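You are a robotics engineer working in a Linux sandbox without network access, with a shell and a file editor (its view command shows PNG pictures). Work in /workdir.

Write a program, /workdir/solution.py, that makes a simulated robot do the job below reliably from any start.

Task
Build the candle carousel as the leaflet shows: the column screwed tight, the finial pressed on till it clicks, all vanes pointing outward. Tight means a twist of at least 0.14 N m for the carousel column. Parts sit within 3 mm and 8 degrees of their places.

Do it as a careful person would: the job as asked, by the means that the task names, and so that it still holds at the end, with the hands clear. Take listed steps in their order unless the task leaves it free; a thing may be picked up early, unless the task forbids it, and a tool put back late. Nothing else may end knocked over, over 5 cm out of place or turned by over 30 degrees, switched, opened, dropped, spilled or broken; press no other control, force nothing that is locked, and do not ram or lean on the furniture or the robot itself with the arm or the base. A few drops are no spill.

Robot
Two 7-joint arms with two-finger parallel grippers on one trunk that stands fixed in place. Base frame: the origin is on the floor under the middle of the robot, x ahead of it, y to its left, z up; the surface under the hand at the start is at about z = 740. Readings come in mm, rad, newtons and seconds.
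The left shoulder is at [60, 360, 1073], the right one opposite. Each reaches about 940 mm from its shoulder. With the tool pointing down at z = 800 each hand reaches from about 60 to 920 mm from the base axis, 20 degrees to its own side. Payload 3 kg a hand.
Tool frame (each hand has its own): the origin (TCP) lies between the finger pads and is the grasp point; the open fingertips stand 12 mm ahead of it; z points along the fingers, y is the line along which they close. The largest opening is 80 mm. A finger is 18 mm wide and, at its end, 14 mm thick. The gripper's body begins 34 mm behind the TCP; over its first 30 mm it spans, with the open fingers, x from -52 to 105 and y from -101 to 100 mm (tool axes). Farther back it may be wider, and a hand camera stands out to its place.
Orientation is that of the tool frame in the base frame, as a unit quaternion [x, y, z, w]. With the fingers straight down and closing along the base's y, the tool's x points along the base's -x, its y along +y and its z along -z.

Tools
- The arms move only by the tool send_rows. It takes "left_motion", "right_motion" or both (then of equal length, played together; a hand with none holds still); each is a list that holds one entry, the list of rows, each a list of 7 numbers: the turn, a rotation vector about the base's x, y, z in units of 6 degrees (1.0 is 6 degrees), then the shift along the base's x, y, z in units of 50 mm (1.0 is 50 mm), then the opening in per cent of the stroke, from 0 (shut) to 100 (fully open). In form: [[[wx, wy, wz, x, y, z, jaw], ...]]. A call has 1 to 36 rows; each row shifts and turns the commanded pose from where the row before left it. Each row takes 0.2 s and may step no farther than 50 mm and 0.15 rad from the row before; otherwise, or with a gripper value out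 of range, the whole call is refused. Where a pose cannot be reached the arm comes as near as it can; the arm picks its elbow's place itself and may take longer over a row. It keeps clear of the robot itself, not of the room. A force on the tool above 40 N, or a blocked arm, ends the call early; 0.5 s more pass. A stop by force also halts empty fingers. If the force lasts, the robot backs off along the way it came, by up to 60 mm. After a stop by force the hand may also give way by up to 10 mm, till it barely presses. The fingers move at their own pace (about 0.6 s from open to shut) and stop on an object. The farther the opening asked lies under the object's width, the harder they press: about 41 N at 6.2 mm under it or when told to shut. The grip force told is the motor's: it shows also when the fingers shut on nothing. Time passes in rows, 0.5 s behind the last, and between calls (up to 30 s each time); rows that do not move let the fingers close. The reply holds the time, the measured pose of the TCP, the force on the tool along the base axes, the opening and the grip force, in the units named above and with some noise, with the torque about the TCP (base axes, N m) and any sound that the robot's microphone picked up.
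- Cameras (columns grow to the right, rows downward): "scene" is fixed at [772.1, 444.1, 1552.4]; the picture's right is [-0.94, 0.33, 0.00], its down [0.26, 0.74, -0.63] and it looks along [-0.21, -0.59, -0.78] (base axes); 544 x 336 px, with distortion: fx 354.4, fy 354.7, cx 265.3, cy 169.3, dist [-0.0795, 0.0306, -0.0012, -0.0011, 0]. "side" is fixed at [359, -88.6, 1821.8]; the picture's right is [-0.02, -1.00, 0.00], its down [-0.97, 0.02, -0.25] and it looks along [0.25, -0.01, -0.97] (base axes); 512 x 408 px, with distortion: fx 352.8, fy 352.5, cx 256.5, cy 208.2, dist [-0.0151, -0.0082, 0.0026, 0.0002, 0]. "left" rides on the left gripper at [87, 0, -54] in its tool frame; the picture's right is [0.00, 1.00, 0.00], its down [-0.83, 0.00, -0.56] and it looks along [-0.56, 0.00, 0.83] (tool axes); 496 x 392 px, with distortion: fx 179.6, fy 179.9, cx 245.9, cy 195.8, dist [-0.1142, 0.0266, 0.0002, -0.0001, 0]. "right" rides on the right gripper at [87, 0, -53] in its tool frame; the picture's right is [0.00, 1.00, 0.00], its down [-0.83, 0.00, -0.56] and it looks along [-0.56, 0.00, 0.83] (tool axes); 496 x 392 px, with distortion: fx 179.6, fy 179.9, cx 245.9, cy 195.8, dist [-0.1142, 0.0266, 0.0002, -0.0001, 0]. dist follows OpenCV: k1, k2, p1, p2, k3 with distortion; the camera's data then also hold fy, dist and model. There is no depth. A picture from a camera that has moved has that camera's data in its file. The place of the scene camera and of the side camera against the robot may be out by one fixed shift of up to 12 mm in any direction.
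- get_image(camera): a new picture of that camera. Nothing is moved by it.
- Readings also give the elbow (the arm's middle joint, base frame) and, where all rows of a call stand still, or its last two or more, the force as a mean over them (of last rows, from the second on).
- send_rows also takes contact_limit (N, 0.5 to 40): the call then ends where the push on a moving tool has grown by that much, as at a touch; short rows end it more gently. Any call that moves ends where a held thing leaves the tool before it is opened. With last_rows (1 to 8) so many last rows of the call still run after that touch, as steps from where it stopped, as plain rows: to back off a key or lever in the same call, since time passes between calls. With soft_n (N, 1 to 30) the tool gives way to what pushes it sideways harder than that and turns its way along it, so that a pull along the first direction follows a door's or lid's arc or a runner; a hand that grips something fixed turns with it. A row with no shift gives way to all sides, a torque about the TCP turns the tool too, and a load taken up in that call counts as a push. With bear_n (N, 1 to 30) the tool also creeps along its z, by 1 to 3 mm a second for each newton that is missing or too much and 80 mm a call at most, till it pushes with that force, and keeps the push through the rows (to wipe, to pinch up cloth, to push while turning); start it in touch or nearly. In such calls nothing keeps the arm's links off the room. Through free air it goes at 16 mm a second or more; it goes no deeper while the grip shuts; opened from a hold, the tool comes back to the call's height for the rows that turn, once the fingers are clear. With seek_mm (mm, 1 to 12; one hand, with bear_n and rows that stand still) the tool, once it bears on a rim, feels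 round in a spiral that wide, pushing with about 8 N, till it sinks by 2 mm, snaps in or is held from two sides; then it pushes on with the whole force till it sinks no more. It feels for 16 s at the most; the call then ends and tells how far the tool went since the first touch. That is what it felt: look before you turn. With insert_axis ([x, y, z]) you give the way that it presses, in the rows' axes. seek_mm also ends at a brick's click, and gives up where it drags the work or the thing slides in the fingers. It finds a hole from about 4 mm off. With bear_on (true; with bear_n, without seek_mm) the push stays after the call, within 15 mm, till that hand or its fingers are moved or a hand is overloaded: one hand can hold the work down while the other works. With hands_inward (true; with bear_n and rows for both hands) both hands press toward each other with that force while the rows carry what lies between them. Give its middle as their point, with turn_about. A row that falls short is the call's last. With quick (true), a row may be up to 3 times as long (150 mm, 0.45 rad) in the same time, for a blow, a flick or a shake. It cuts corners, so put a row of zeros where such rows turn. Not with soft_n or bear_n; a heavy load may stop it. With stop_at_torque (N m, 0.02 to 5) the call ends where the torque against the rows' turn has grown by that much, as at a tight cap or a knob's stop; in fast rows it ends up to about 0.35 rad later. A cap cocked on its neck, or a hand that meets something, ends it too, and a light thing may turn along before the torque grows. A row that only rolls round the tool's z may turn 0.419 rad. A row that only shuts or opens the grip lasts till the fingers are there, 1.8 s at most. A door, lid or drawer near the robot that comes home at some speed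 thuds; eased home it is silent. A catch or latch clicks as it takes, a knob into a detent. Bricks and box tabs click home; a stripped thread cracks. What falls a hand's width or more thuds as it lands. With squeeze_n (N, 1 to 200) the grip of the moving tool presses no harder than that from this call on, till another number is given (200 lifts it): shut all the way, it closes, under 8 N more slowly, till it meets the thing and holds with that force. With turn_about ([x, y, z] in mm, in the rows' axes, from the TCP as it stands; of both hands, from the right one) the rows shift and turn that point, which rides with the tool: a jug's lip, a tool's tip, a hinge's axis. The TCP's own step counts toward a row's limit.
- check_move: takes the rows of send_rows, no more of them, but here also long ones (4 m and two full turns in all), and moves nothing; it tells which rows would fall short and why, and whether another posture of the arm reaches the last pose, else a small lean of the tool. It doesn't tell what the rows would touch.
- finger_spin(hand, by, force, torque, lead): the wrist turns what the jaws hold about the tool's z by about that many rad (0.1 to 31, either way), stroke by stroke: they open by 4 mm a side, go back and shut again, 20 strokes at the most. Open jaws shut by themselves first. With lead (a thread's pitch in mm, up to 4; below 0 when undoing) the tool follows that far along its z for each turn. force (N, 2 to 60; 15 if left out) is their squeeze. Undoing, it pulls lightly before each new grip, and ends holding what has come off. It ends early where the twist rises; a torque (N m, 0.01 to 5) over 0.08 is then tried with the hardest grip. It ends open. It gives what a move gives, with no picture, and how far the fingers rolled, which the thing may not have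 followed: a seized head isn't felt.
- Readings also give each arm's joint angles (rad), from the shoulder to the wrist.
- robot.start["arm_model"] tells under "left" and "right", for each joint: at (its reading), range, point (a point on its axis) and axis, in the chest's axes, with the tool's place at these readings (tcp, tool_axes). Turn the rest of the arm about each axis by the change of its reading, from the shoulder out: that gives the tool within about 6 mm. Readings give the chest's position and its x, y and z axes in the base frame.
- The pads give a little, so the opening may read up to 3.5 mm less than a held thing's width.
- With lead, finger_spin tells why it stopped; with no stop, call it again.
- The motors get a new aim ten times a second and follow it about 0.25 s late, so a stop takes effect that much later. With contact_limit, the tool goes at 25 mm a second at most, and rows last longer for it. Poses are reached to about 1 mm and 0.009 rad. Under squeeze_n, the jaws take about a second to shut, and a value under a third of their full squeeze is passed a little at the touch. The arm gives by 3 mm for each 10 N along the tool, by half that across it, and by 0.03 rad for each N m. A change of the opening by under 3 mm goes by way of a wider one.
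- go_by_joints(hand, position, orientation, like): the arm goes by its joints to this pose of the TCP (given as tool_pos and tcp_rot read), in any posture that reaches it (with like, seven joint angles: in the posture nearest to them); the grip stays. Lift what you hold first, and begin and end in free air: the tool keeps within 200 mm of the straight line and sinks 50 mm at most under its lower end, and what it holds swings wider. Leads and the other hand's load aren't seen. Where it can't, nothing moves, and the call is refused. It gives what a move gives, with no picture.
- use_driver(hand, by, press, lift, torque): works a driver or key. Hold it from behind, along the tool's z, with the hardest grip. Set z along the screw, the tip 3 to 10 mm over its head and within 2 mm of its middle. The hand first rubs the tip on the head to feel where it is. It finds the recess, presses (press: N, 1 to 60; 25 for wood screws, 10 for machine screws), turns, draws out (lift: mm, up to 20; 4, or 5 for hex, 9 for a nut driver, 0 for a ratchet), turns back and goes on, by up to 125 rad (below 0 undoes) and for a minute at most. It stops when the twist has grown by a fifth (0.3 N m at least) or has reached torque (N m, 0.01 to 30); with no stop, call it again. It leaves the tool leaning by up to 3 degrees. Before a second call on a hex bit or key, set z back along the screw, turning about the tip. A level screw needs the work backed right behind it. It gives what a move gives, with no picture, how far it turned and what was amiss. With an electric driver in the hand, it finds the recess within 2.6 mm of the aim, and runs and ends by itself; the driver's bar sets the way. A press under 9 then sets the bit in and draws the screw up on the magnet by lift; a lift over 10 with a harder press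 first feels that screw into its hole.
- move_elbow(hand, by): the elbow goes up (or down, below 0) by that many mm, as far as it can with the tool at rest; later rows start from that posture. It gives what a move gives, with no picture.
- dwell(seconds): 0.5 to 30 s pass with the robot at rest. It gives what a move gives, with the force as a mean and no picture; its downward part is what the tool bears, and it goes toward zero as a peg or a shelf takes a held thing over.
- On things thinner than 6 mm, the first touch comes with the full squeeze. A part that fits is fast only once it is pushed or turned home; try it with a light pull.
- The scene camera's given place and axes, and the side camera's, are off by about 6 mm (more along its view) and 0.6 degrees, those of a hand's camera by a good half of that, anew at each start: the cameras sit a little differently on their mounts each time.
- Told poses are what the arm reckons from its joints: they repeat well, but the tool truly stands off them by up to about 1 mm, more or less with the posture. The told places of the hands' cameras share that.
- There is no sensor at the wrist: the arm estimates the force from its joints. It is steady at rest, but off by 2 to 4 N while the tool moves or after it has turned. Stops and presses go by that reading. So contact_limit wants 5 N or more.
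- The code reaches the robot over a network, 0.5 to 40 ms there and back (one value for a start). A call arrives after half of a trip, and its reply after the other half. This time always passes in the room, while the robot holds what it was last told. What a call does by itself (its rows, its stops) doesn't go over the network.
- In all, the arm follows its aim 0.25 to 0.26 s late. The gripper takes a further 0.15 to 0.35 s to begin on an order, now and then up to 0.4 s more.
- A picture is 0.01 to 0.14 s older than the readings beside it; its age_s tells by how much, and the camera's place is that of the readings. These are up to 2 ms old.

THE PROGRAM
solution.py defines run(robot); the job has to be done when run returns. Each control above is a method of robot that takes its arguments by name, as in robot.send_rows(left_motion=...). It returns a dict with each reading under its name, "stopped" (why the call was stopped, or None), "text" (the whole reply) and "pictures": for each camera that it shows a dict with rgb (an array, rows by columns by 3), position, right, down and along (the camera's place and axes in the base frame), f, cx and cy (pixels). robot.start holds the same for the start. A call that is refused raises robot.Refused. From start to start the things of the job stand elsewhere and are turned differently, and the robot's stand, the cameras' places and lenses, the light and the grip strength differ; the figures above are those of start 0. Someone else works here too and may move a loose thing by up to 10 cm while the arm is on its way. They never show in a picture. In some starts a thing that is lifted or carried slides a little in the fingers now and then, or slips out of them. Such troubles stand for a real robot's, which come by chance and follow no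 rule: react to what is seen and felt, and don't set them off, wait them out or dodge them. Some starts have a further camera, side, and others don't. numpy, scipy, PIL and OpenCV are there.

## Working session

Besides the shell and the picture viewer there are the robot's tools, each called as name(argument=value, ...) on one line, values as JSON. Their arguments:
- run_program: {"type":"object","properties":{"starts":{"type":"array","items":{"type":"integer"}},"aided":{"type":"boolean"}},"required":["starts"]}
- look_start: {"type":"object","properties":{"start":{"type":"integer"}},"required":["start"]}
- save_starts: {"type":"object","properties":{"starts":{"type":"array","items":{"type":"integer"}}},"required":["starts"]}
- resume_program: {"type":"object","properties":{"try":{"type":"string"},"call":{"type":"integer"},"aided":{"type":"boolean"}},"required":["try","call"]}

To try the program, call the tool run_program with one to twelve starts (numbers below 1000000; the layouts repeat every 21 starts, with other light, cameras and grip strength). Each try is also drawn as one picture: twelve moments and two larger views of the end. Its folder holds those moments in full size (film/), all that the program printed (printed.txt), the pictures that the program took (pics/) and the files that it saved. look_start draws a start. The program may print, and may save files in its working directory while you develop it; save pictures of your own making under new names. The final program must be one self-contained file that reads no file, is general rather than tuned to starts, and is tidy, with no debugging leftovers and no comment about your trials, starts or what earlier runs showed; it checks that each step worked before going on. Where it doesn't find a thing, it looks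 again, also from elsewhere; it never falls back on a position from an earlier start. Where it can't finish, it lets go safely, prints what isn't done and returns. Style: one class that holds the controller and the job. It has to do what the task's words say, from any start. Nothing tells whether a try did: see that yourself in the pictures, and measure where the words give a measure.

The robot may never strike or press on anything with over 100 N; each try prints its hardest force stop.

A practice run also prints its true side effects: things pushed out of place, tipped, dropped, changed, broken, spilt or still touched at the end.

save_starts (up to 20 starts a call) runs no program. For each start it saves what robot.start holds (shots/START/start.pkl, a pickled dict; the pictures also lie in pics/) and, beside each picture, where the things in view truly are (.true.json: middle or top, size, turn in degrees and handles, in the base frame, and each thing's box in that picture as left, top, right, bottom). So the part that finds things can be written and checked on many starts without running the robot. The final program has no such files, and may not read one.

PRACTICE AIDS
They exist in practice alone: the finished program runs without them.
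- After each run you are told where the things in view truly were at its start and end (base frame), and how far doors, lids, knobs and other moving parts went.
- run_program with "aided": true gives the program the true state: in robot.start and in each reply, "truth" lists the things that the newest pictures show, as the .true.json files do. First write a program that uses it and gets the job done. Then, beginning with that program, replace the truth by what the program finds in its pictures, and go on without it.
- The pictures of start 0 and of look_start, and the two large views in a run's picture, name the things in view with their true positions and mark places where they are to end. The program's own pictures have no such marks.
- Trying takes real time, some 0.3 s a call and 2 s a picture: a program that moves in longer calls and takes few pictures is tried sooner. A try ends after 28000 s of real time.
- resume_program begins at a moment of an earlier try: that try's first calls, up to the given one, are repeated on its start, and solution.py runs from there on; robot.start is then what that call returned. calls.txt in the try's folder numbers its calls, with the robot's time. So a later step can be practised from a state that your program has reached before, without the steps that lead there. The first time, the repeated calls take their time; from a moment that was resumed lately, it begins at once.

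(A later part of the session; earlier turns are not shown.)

View /workdir/v/a.png

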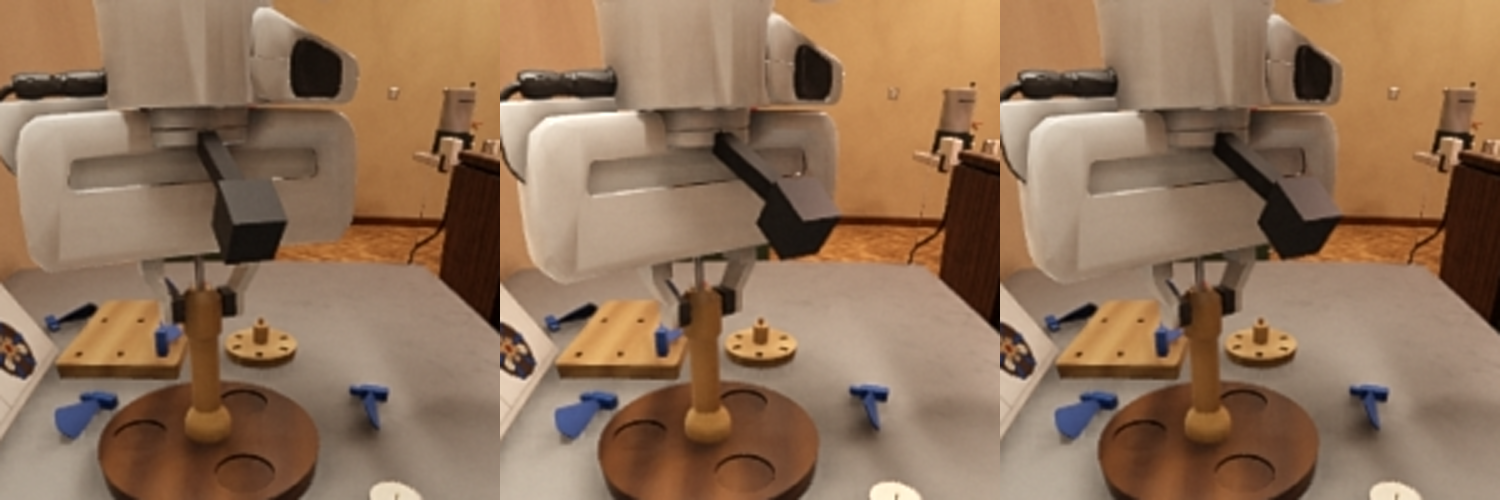

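```bash
cd /workdir; ls; cat build.sh; wc -l src/*.py dev.py
```

```text
__pycache__
build.sh
cal.pkl
core.py
dev.py
e1.py
e2.py
e3.py
e4.py
e5.py
e6.py
lib_truth.py
m1.py
m2.py
m3.py
m4.py
m5.py
m6.py
m7.py
m8.py
mont.py
pics
runs
shots
show.py
solution.py
src
start0
v
vlib.py
xlib.py
#!/bin/bash
cd /workdir; cat src/[0-8]*.py > core.py
if [ -n "$1" ]; then cat core.py dev.py "$@" > solution.py; else cat core.py src/9*.py > solution.py; fi
python3 -m py_compile solution.py
   17 src/00_head.py
    3 src/02_const.py
   65 src/05_math.py
  118 src/10_motion.py
   37 dev.py
  240 total
```

```bash
cd /workdir; cat src/00_head.py src/02_const.py src/05_math.py src/10_motion.py dev.py
```

```text
"""Build the candle carousel: holders, tealights, column, hub, finial, six vanes.

Lengths are in mm and angles in rad. A pose is a 4 x 4 matrix in the base frame.
"""
import itertools
from types import SimpleNamespace as Record

import cv2
import numpy as np
from scipy.optimize import least_squares
from scipy.spatial import ConvexHull
from scipy.spatial.transform import Rotation

X, Y, Z = np.eye(3)
HANDS = ("left", "right")
deg = np.radians

STILL = (np.zeros(3), np.zeros(3))
STRAIGHTEST_ELBOW = 0.7


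def unit(v):
    v = np.asarray(v, float)
    return v / np.maximum(np.linalg.norm(v, axis=-1, keepdims=True), 1e-12)


def norm(v):
    return np.linalg.norm(v, axis=-1)


def wrap(angle, period=2 * np.pi):
    return (angle + period / 2) % period - period / 2


def turn(vector):
    """The pose that only turns, by a rotation vector."""
    pose = np.eye(4)
    pose[:3, :3] = cv2.Rodrigues(np.asarray(vector, float))[0]
    return pose


def shift(*vector):
    """The pose that only shifts."""
    pose = np.eye(4)
    pose[:3, 3] = np.ravel(vector)
    return pose


def frame(origin, z, y):
    """The pose at origin with the given z axis and its y axis as near to y as may be."""
    z = unit(z)
    x = unit(np.cross(y, z))
    pose = shift(origin)
    pose[:3, :3] = np.c_[x, np.cross(z, x), z]
    return pose


def inverse(pose):
    back = np.eye(4)
    back[:3, :3] = pose[:3, :3].T
    back[:3, 3] = -pose[:3, :3].T @ pose[:3, 3]
    return back


def apply(pose, points):
    return np.asarray(points, float) @ pose[:3, :3].T + pose[:3, 3]


def difference(start, end):
    """The shift and the rotation vector, in the base axes, that lead from start to end."""
    return end[:3, 3] - start[:3, 3], Rotation.from_matrix(end[:3, :3] @ start[:3, :3].T).as_rotvec()


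def fingers_down(point, yaw=0.0, pitch=0.0):
    """A tool pose with the camera looking towards yaw; pitch swings the fingers the same way."""
    return shift(point) @ turn(Z * yaw) @ turn(Y * (np.pi - pitch))


def heading(vector):
    return np.arctan2(vector[1], vector[0])


def bearing(yaw):
    return np.array([np.cos(yaw), np.sin(yaw), 0.0])


class Carousel:
    """The controller of both arms and the job that they do."""

    def __init__(self, robot):
        self.robot = robot
        self.now = robot.start
        self.model = robot.start["arm_model"]
        self.aim = {hand: self.pose(hand) for hand in HANDS}
        self.jaw = {hand: 80.0 for hand in HANDS}

    # ---------------------------------------------------------------- readings

    def pose(self, hand):
        pose = shift(self.now[hand + "_tool_pos"])
        pose[:3, :3] = Rotation.from_quat(self.now[hand + "_tcp_rot"]).as_matrix()
        return pose

    def joints(self, hand):
        return np.array(self.now[hand + "_joint angles"])

    def opening(self, hand):
        return self.now[hand + "_opening"]

    def force(self, hand):
        return np.array(self.now[hand + "_ft_force"])

    def call(self, control, **arguments):
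        self.now = {**self.now, **getattr(self.robot, control)(**arguments)}
        return self.now

    # -------------------------------------------------------------- kinematics

    def forward(self, hand, joints):
        """The tool pose, and a point on each joint's axis with that axis."""
        model = self.model[hand]
        pose = shift(self.now["chest position"])
        points, axes = np.empty((7, 3)), np.empty((7, 3))
        for i, (point, axis, at) in enumerate(zip(model["point"], model["axis"], model["at"])):
            points[i], axes[i] = apply(pose, point), pose[:3, :3] @ axis
            step = turn(np.multiply(axis, joints[i] - at))
            step[:3, 3] = point - step[:3, :3] @ point
            pose = pose @ step
        tool = shift(model["tcp"])
        tool[:3, :3] = np.transpose(model["tool_axes"])
        return pose @ tool, points, axes

    def solve(self, hand, goal, seed, relax=True):
        """Joint angles near the seed that reach the goal, or None."""
        low, high = np.transpose(self.model[hand]["range"]) + [[0.08], [-0.08]]
        low[3] = STRAIGHTEST_ELBOW
        joints = np.clip(seed, low, high)
        for step in range(60):
            pose, points, axes = self.forward(hand, joints)
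            move, rotation = difference(pose, goal)
            error = np.r_[move / 400, rotation]
            easing = relax and step < 20
            if norm(error) < 1e-3 and not easing:
                return joints
            jacobian = np.c_[np.cross(axes, pose[:3, 3] - points) / 400, axes].T
            pseudo = jacobian.T @ np.linalg.inv(jacobian @ jacobian.T + 1e-3 * np.eye(6))
            change = pseudo @ error
            if easing:
                push = np.maximum(0, low + 0.4 - joints) - np.maximum(0, joints - high + 0.4)
                wish = push - 0.3 * joints * [0, 0, 1, 0, 0.3, 0, 0]
                change += wish - pseudo @ jacobian @ wish
            joints = np.clip(joints + change * min(1, 0.5 / np.abs(change).max()), low, high)
        return None

    def posture(self, hand, goal):
        """The most comfortable joint angles that reach the goal, or None."""
        low, high = np.transpose(self.model[hand]["range"])
        offset = goal[:3, 3] - 200 * goal[:3, 2] - self.model[hand]["point"][0]
        swing = heading(offset) * self.model[hand]["axis"][0][2]
        found = []
        for wrist in (-2.6, -0.8, 1.0):
            joints = self.solve(hand, goal, np.array([swing, 0.1, 0, 2.0, 0, 1.1, wrist]))
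            if joints is not None:
                margin = np.minimum(joints - low, high - joints)
                found.append((np.sum(np.maximum(0, 0.5 - margin)) * 4 + abs(joints[2]) + 0.3 * abs(joints[4]), joints))
        return min(found, key=lambda pair: pair[0])[1] if found else None

    # ------------------------------------------------------------------ motion

    def rows(self, hand, rows, **options):
        """Play rows of (rotation vector, shift) at the hand's present jaw order."""
        motion = [[*map(float, np.r_[rotation / deg(6), move / 50]), self.jaw[hand] / 0.8] for rotation, move in rows]
        reply = self.call("send_rows", **{hand + "_motion": [motion]}, **options)
        if reply["stopped"] or "bear_n" in options or "soft_n" in options:
            self.aim[hand] = self.pose(hand)
        else:
            aim = self.aim[hand].copy()
            for rotation, move in rows:
                aim[:3, :3] = turn(rotation)[:3, :3] @ aim[:3, :3]
                aim[:3, 3] += move
            self.aim[hand] = aim
        return reply["stopped"]

    def line(self, hand, goal, speed=200, rest=0, **options):
        """Move in a straight line; returns why the move was stopped, or None."""
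        move, rotation = difference(self.aim[hand], goal)
        count = int(max(1, np.ceil(norm(move) / (speed * 0.2)), np.ceil(norm(rotation) / 0.14)))
        rows = [(rotation / count, move / count)] * count + [STILL] * rest
        for first in range(0, len(rows), 36):
            stopped = self.rows(hand, rows[first:first + 36], **options)
            if stopped:
                return stopped
        return None

    def grip(self, hand, opening, **options):
        self.jaw[hand] = float(opening)
        self.rows(hand, [STILL] * 3, **options)
        return self.opening(hand)

    def swing(self, hand, goal, joints):
        self.call("go_by_joints", hand=hand, position=goal[:3, 3].tolist(),
                  orientation=Rotation.from_matrix(goal[:3, :3]).as_quat().tolist(), like=joints.tolist())
        self.aim[hand] = goal.copy()

import pickle, time, traceback
np.set_printoptions(precision=2, suppress=True, linewidth=170)
class Dev(Carousel):
    def __init__(s, robot):
        s.log=[]; s.tag=None; s.verbose=False
        super().__init__(robot)
    def call(s, control, **a):
        t=time.time(); r=super().call(control, **a)
        s.log.append({**r,'tag':(s.tag or '?') if control=='get_image' else None,'control':control,'args':a,'wall':time.time()-t,
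                      'pictures':r['pictures'] if control=='get_image' else {}})
        if r['stopped'] and s.verbose: print('  STOP',r['stopped'][:200])
        return r
    def pic(s,c,tag=None):
        s.tag=tag; s.call('get_image',camera=c)
    def go(s,h,T):
        q=s.posture(h,T)
        if q is None: print('no posture',T[:3,3]); return False
        s.swing(h,T,q); return True
    def eye(s,target,dist,yaw,elev):
        T=fingers_down([0,0,0],yaw,deg(55.75)-elev)
        T[:3,3]=np.array(target)-T[:3,:3]@(np.array([-0.563,0,0.826])*dist+[86.6,0,-53.5]); return T
    def true(s,name): return [t for t in s.now['truth'] if t['name']==name]
    def extra(s):
        return [l for l in s.now['text'].split('\n') if not l.startswith(('left','right','chest','clock'))]
    def save(s): pickle.dump(s.log,open('log.pkl','wb'))
def run(robot):
    s=Dev(robot)
    try: experiment(s)
    except Exception: print(traceback.format_exc()[-1500:])
    s.save()
_init=Dev.__init__
def _dev_init(s,robot):
    if 'arm_model' not in robot.start: robot.start['arm_model']=ARM0
    _init(s,robot)
Dev.__init__=_dev_init
ARM0= {'left': {'at': [0.55641, -0.27541, 0.15132, 2.34537, 0.0466, 1.06936, 0.67981], 'range': [[-2.86234, 2.86234], [-1.72788, 1.72788], [-2.86234, 2.86234], [0.10472, 3.03687], [-2.86234, 2.86234], [-0.57596, 3.12414], [-3.64774, 2.07694]], 'point': [[60.0, 360.0, 0.0], [60.0, 360.0, 0.0], [-13.0, 405.4, 304.1], [47.1, 353.4, 326.3], [337.4, 113.9, 213.8], [337.4, 113.9, 213.8], [405.8, 58.6, 106.8]], 'axis': [[0.0, 0.0, -1.0], [0.5282, 0.8491, 0.0], [0.2309, -0.1436, -0.9623], [0.6453, 0.7629, 0.041], [-0.682, 0.551, 0.4809], [0.6285, 0.7778, 0.0002], [0.0001, -0.0003, 1.0]], 'slides': [False, False, False, False, False, False, False], 'tcp': [405.8, 58.6, 6.8], 'tool_axes':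 [[-1.0, -0.0001, 0.0001], [-0.0001, 1.0, 0.0003], [-0.0001, 0.0003, -1.0]]}, 'right': {'at': [-0.12636, -0.26704, 0.02339, 2.56406, 0.00855, 0.84579, -0.11013], 'range': [[-2.86234, 2.86234], [-1.72788, 1.72788], [-2.86234, 2.86234], [0.10472, 3.03687], [-2.86234, 2.86234], [-0.57596, 3.12414], [-3.64774, 2.07694]], 'point': [[60.0, -360.0, 0.0], [60.0, -360.0, 0.0], [-22.7, -349.5, 304.8], [56.5, -357.6, 326.6], [396.4, -394.3, 133.2], [396.4, -394.3, 133.2], [483.7, -403.9, 26.1]], 'axis': [[0.0, 0.0, 1.0], [0.1261, 0.992, 0.0], [-0.2617, 0.0333, 0.9646], [0.1038, 0.9946, -0.0061], [0.7432, -0.0816, -0.6641], [0.1094, 0.994, 0.0003], [-0.0013, 0.0004, -1.0]], 'slides': [False, False, False, False, False, False, False], 'tcp': [483.6, -403.8, -73.9], 'tool_axes': [[-1.0, -0.0004, 0.0013], [-0.0004, 1.0, 0.0004], [-0.0013, 0.0004, -1.0]]}}
```

```bash
cd /workdir; cat e6.py; echo ------; cat e5.py; echo -----; cat vlib.py; echo ----; cat m7.py; echo; echo ----; cat show.py lib_truth.py mont.py; ls runs
```

```text
def experiment(s):
    h='right'; D=fingers_down; s.jaw[h]=0
    print(list(s.robot.start)[-5:], s.pose(h)[:3,3], s.joints(h))
    def col(): 
        s.pic('left','side'); return [(t['name'][-6:],t['centre'],t['yaw'],t['tilt']) for t in s.now['truth'] if t['name'] in('carousel column','carousel base')]
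    def roll(a,step,**k):
        n=int(np.ceil(abs(a)/step)); return s.rows(h,[(s.aim[h][:3,2]*a/n,np.zeros(3))]*n,**k)
    def st(tag,r=None): print(tag,s.pose(h)[:3,3],'j7 %.2f'%s.joints(h)[6],'F',s.force(h),'tz',s.now[h+'_wrist_torque'][2],[x[:150] for x in s.extra()])
    s.grip(h,0,squeeze_n=200)
    p=s.pose(h)[:3,3]
    for k in range(8):
        a=1.7-s.joints(h)[6]
        r=roll(a,0.3,bear_n=12,stop_at_torque=0.2); st('stroke %.1f'%a); print('   ',col())
        if r: break
        s.grip(h,40); s.aim[h]=s.pose(h); roll(-4.8,0.41); s.grip(h,0)
    if s.joints(h)[6]>0.3:
        s.grip(h,40); s.aim[h]=s.pose(h); roll(-2.5,0.41); s.grip(h,0)
    for k in range(10):
        roll(0.06,0.03,bear_n=25); st('step')
        if k%3==2: print('   ',col())
------
def servo(s):
    h='right'; D=fingers_down; rng=np.random.default_rng(0)
    def e(): return (s.pose(h)[:3,3]-s.aim[h][:3,3])
    for p in ([600,-150,930],[740,-100,930]):
        s.line(h,D(p))
        for sp,d in ((40,[0,0,-10]),(10,[0,0,-4]),(10,[3,0,0]),(10,[0,3,0]),(3,[1,1,0]),(3,[0,0,-2]),(40,[0,0,15])):
            s.line(h,shift(d)@s.aim[h],sp); o=[e()]
            for i in range(4): s.call('dwell',seconds=0.5 if i<3 else 3); o.append(e())
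            print(sp,d,' '.join('%4.1f %4.1f %4.1f |'%tuple(x) for x in o))
def experiment(s):
    if abs(s.robot.start['pictures']['scene']['position'][0]-772.1)<1: return servo(s)
    h='right'; B=np.array([586.5,-150.4,0]); D=fingers_down
    def rep(tag,name=None):
        print(tag,'tcp',s.pose(h)[:3,3],'F',s.force(h),'tq',s.now[h+'_wrist_torque'],'op',s.opening(h),[x[:260] for x in s.extra()])
    def tr(*names):
        s.pic('right','own'); s.pic('left','side')
        print('   ',[(t['name'][-6:],t['centre'],t['yaw'],t['tilt']) for t in s.now['truth'] if t['name'] in names and norm(np.array(t['centre'][:2])-B[:2])<130])
    def settle(g):
        for i in range(0):
            e=g[:3,3]-s.pose(h)[:3,3]
            if norm(e[:2])<.3: break
            s.line(h,shift(e*[.8,.8,0])@s.aim[h])
    def pick(p,op,yaw=0,sq=20):
        s.jaw[h]=op; s.line(h,shift(0,0,1030-s.aim[h][2,3])@s.aim[h]); s.line(h,D([p[0],p[1],1030],yaw)); s.line(h,D([p[0],p[1],p[2]+30],yaw)); s.line(h,D(p,yaw),60); settle(D(p,yaw))
        s.grip(h,0,squeeze_n=sq); assert s.opening(h)>5; s.line(h,shift(0,0,20)@s.aim[h],50); s.line(h,D([p[0],p[1],1030],yaw))
    def above(p,yaw=0):
        s.line(h,D([p[0],p[1],1030],yaw)); assert s.opening(h)>5; s.line(h,D([p[0],p[1],p[2]+15],yaw)); s.line(h,D(p,yaw),40); settle(D(p,yaw))
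    def push(d,lim=6,sp=15): s.line(h,shift(0,0,-d)@s.aim[h],sp,contact_limit=lim)
    def free(op): s.grip(h,op); s.line(h,shift(0,0,50)@s.aim[h],100)
    RL=frame([560,90,800],[0,-1,-.15],[1,0,0]); 
    if RL[2,0]<0: RL=RL@turn(Z*np.pi)
    s.go('left',D([450,300,1050])); s.go('left',shift(0,80,120)@RL); s.line('left',shift(0,30,90)@RL)
    pick([488.5,-501.2,840],45,sq=40); rep('column'); above(B+[0,0,880]); tr('carousel column'); push(20); rep('col touch'); tr('carousel column')
    for i in range(3):
        s.call('finger_spin',hand=h,by=12,force=20,torque=0.2,lead=1.25); s.aim[h]=s.pose(h); s.jaw[h]=s.opening(h); rep('spin'); tr('carousel column','carousel base')
        if 'twist' in ' '.join(s.extra()): break
    free(50); s.line(h,shift(0,0,1030-s.aim[h][2,3])@s.aim[h]); print(s.joints(h)); s.go(h,D(B+[0,0,1030]))
    pick([534.3,-353.2,771],36); rep('hub'); above(B+[0,0,763+141+31+4]); tr('vane hub'); push(35); rep('hub on'); tr('vane hub'); free(36); tr('vane hub')
    s.line('left',shift(0,20,170)@RL)
    pick([613.6,-530.1,760],40,sq=40); rep('finial'); above(B+[0,0,763+119+44+20+5]); tr('red finial'); push(20); rep('finial touch'); tr('red finial','vane hub')
-----
from core import *
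from show import pics, grid
np.set_printoptions(precision=2, suppress=True, linewidth=170)
MOUNT=np.eye(4); MOUNT[:3,3]=[86.65,0,-53.55]; MOUNT[:3,:3]=Rotation.from_euler('ZYX',[90,0,-34.25],degrees=True).as_matrix()
def mk(l,c,p):
    T=shift(p['position']); T[:3,:3]=Rotation.from_matrix(np.c_[p['right'],p['down'],p['along']]).as_matrix()
    v=Record(rgb=p['rgb'],told=T,f=np.array([p['f'],p['fy']]),c=np.array([p['cx'],p['cy']]),dist=p['dist'],name=c,log=l,tag=l.get('tag'))
    if c in HANDS:
        v.tool=T@inverse(MOUNT); v.alt=shift(np.array(l[c+'_tool_pos'])-v.tool[:3,3])@T; v.opening=l[c+'_opening']
    return v
def views(run,tag,cam=None): return [mk(l,c,p) for l,c,p in pics(run,tag) if cam in(None,c)]
def prj(v,P):
    xy=P[:,:2]/P[:,2:]; x,y=xy.T; k1,k2,p1,p2,k3=v.dist; r2=x*x+y*y; d=1+k1*r2+k2*r2*r2
    return np.c_[x*d+2*p1*x*y+p2*(r2+2*x*x),y*d+p1*(r2+2*y*y)+2*p2*x*y]*v.f+v.c
def search(v,uv,n,reach,gamma=1.0):
    im=(v.rgb/255.).astype(np.float32)**gamma
    s=np.arange(-reach-2,reach+2.01,0.25)
    P=(uv[:,None]+s[None,:,None]*n[:,None]).astype(np.float32)
    t=np.c_[-n[:,1],n[:,0]].astype(np.float32)[:,None]
    pr=sum(cv2.remap(im,(P+k*t)[...,0],(P+k*t)[...,1],cv2.INTER_CUBIC) for k in(-1,0,1))/3
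    g=norm(pr[:,6:]-pr[:,:-6]); ss=s[3:-3]
    i=np.argmax(g[:,5:-5],1)+5; r=np.arange(len(i))
    W=g[r[:,None],i[:,None]+np.arange(-5,6)]; W=np.maximum(W-0.4*W[:,5:6],0)
    off=ss[i]+(W@np.arange(-5,6))/(W.sum(1)+1e-9)*.25
    return off,g[r,i]/(pr.mean((1,2))+.05)
def circle(c,r,n=60):
    a=np.arange(n)*2*np.pi/n; d=np.c_[np.cos(a),np.sin(a),0*a]; return np.array(c)+r*d,np.c_[-d[:,1],d[:,0],0*a]
def gfit(V,model,x0,reaches=(8,4,2,1.5),gamma=1.0,prior=None,ming=0.1):
    # model(x,v,keep=None) -> points, tangents in camera frame, mask
    x=np.array(x0,float)
    for reach in reaches:
        D=[]
        for v in V:
            P,T,m=model(x,v); uv=prj(v,P); t=unit(prj(v,P+.1*T)-uv); n=np.c_[t[:,1],-t[:,0]]
            m=m&(P[:,2]>5)&(uv[:,0]>8)&(uv[:,0]<488)&(uv[:,1]>8)&(uv[:,1]<384)
            off,g=search(v,uv,n,reach,gamma); m&=g>ming
            D.append((m,(uv+off[:,None]*n)[m],n[m]))
        def res(x):
            return np.concatenate([((prj(v,model(x,v)[0][m])-q)*n).sum(1) for v,(m,q,n) in zip(V,D)]+([prior(x)] if prior else []))
        nr=sum(d[0].sum() for d in D)
        for it in range(3):
            r=res(x); J=np.array([(res(x+e*1e-3)-r)/1e-3 for e in np.eye(len(x))]).T
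            dx=np.zeros(len(x))
            for sc in (reach,reach/2,reach/4,max(.25,reach/6),max(.25,reach/6)):
                w=1/(1+((r+J@dx)/sc)**2); w[nr:]=1; H=J.T@(J*w[:,None])+1e-6*np.eye(len(x)); dx=-np.linalg.solve(H,J.T@(w*r))
            x=x+dx
            if abs(dx).max()<.3: break
    r=res(x); k=np.cumsum([0]+[d[0].sum() for d in D])
    return x,[np.round(np.median(abs(r[a:b])),2) for a,b in zip(k,k[1:])],D,np.sqrt(np.diag(np.linalg.pinv(H)))*.25
def overlay(v,uv,box=None,s=4,uv2=None):
    if box is None: box=[*np.maximum(uv.min(0)-12,0).astype(int),*(uv.max(0)+12).astype(int)]
    im=cv2.resize(v.rgb[box[1]:box[3],box[0]:box[2]],None,fx=s,fy=s,interpolation=cv2.INTER_CUBIC)
    for U,col in((uv,(0,255,0)),(uv2,(255,255,0))):
        if U is not None:
            for p in (U-box[:2]+.5)*s-.5: cv2.circle(im,tuple(np.round(p*16).astype(int).tolist()),14,col,-1,cv2.LINE_AA,4)
    return im
def fingermask(v,P):
    # P in camera frame; True where not hidden by own hand
    uv=prj(v,P); h=v.opening*0.92
    return ~((uv[:,1]>322)|((uv[:,1]>232)&(abs(uv[:,0]-246)>h-12)&(abs(uv[:,0]-246)<h+36+(uv[:,1]-232)*.9)))
----
from m3 import *
CAL0={'left':[-0.42-.3,-0.42-.25,0.26,-.17,.22,-.31],'right':[-2.11-.55,3.34-.35,1.9,-.23,.35,.05]}
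def topo(V,step=2.0):
    h=ConvexHull(V); out=[]
    for i,(s,nb) in enumerate(zip(h.simplices,h.neighbors)):
        for k,j in enumerate(nb):
            if j>i and h.equations[i,:3]@h.equations[j,:3]<.9999:
                a,b=np.delete(s,k); n=max(1,int(norm(V[a]-V[b])/step))
                out+=[(a,b,(m+.5)/n,i,j) for m in range(n)]
    return np.array(out),h.equations
def hits(planes,eye,P,grow=0):
    d=P-eye; a=planes[:,:3]@eye+planes[:,3]-grow; b=d@planes[:,:3].T
    t=-a/np.where(abs(b)<1e-9,1e-9,b)
    return np.where(b<0,t,-np.inf).max(1)<np.where(b>=0,t,np.inf).min(1)
def box(x,y,z): return np.array(list(itertools.product(x,y,z)),float)
def vane(g):
    a,b,h1,h2,c,d,hb,ang,t,r0,xa,wa,xb,wb,xc,wc,xd,wd,xe,we=g
    o=np.array([(a-1,r0),(xa,wa),(xb,wb),(xc,wc),(xd,wd),(xe,we)])
    B=np.array([[x,s*w,u*t/2] for x,w in o for s in(1,-1) for u in(1,-1)])
    return [box([-a,a],[-b,b],[h1,h2]),box([-c,c],[-d,d],[0,h1]),apply(shift(0,0,hb)@turn(X*deg(ang)),B)]
g0=np.array([7,6,11,40,4.5,3.3,22,35,3,4,50,15.3,54,15.8,58,15,66,9.5,68,7.])
def mk_model(shape,g0,place):
    TP=[topo(V) for V in shape(g0)]
    def model(x,v):
        S=shape(x[6:6+len(g0)]); C=place(x,v); 
        P=[];T=[];M=[]
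        full=not getattr(v,'fast',0)
        for k,(V,(tp,eq)) in enumerate(zip(S,TP)):
            a,b=V[tp[:,0].astype(int)],V[tp[:,1].astype(int)]; p=a+(b-a)*tp[:,2:3]; P.append(p);T.append(unit(b-a))
            eye=inverse(C)[:3,3]; f=eq[:,:3]@eye+eq[:,3]>0; m=f[tp[:,3].astype(int)]!=f[tp[:,4].astype(int)]
            for j,(_,e2) in enumerate(TP):
                if j!=k: m[m]&=~hits(e2,eye,p[m],.7)
            M.append(m)
        P=apply(C,np.vstack(P)); M=np.concatenate(M)
        return P,np.vstack(T)@C[:3,:3].T,M&v.ok(P)
    return model
def rtool(v):
    T=shift(v.log['right_tool_pos']); T[:3,:3]=Rotation.from_quat(v.log['right_tcp_rot']).as_matrix(); return T
def prep(V):
    for i,v in enumerate(V):
        v.i=i; v.C=inverse(v.alt@corr(np.array(CAL0['left'])))@rtool(v)
        def ok(P,v=v):
            Q=apply(inverse(v.C),P); eye=inverse(v.C)[:3,3]; o=v.log['right_opening']/2
            return ~np.any([hits(ConvexHull(box([-10.5,10.5],[s*o,s*(o+16)],[-30,13])).equations,eye,Q,.8) for s in(1,-1)],0)
        v.ok=ok
if __name__=='__main__':
    V=views('005','vane','left'); prep(V); n=len(g0)
    nom=shift(0,0,43)@turn(Y*np.pi)
    place=lambda x,v: shift(x[6+n+3*v.i:9+n+3*v.i])@v.C@nom@corr(x[:6])
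    for sg in(1,-1):
        g=g0.copy(); g[7]*=sg; x=np.r_[0,0,0,0,-4,0,g,np.zeros(24)]
        for reach,k in(((8,5,3),30),((2,1.5),.3),((1.5,1.5),.1)):
            m=mk_model(vane,x[6:6+n],place)
            x,r,D,sd=gfit(V,m,x,reach,prior=lambda x:np.r_[x[6+n:]*1.5,(x[6:6+n]-g)*k,(x[9]-40)*10,(x[[16,18,20]]-g[[10,12,14]])*3],ming=.15)
        print(x[:6],x[6:6+n],np.array(r))
        if np.mean(r)<.3: grid([overlay(v,prj(v,m(x,v)[0])[d[0]],[95,85,325,185],3.3) for v,d in list(zip(V,D))],2,'a'); print(x[6+n:].reshape(-1,3).T)

----
import sys,pickle,cv2,numpy as np,glob
def pics(run,tag=None):
    L=pickle.load(open(glob.glob(f'/workdir/runs/{run}*/log.pkl')[0],'rb'))
    return [(l,c,p) for l in L for c,p in l.get('pictures',{}).items() if (l['tag'] is not None and (tag is None or l['tag']==tag))]
def grid(ims,n,name,s=1):
    ims=[cv2.resize(i,None,fx=s,fy=s,interpolation=cv2.INTER_CUBIC) if s!=1 else i for i in ims]
    H=max(i.shape[0] for i in ims);W=max(i.shape[1] for i in ims)
    ims=[cv2.copyMakeBorder(i,0,H-i.shape[0],0,W-i.shape[1],0) for i in ims]
    while len(ims)%n: ims.append(np.zeros_like(ims[0]))
    cv2.imwrite(f'/workdir/v/{name}.png',np.vstack([np.hstack(ims[i:i+n]) for i in range(0,len(ims),n)])[...,::-1])
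import json,glob,pickle,numpy as np
def truth(s):
    out={}
    for f in glob.glob(f'/workdir/shots/{s}/pics/*.true.json'):
        for t in json.load(open(f))['things']:
            out[(t['name'],tuple(t.get('centre',t.get('top'))))]=t
    return [out[k] for k in sorted(out)]
def start(s): return pickle.load(open(f'/workdir/shots/{s}/start.pkl','rb'))
import numpy as np, cv2, sys
from lib_truth import *
def proj(c,P):
    P=np.atleast_2d(P).astype(float)-c['position']
    x=P@c['right']; y=P@c['down']; z=P@c['along']
    x=x/z;y=y/z;k1,k2,p1,p2,k3=c['dist'];r2=x*x+y*y
    d=1+k1*r2+k2*r2*r2+k3*r2**3
    return np.c_[c['f']*(x*d+2*p1*x*y+p2*(r2+2*x*x))+c['cx'],c['fy']*(y*d+p1*(r2+2*y*y)+2*p2*x*y)+c['cy']]
def top(c,x0,x1,y0,y1,s,z=750):
    xs=np.arange(x1,x0,-1/s);ys=np.arange(y1,y0,-1/s)
    X,Y=np.meshgrid(xs,ys,indexing='ij')
    uv=proj(c,np.c_[X.ravel(),Y.ravel(),np.full(X.size,z)]).reshape(*X.shape,2).astype(np.float32)
    return cv2.remap(c['rgb'],uv[...,0],uv[...,1],cv2.INTER_CUBIC)
if __name__=='__main__':
  for k,ss in enumerate([range(1,7),range(7,13),range(13,19)]):
    ims=[]
    for s in ss:
        st=start(s); im=top(st['pictures']['scene'],280,1000,-760,330,0.72)
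        cv2.putText(im,str(s),(5,25),0,1,(255,255,0),2); ims.append(im)
    M=np.vstack([np.hstack(ims[i:i+2]) for i in (0,2,4)])
    cv2.imwrite(f'v/m{k}.png',M[...,::-1])
002_start1
004_start0
005_start0
006_start0
006_start1
007_start0
008_start0
008_start21
009_start21
```

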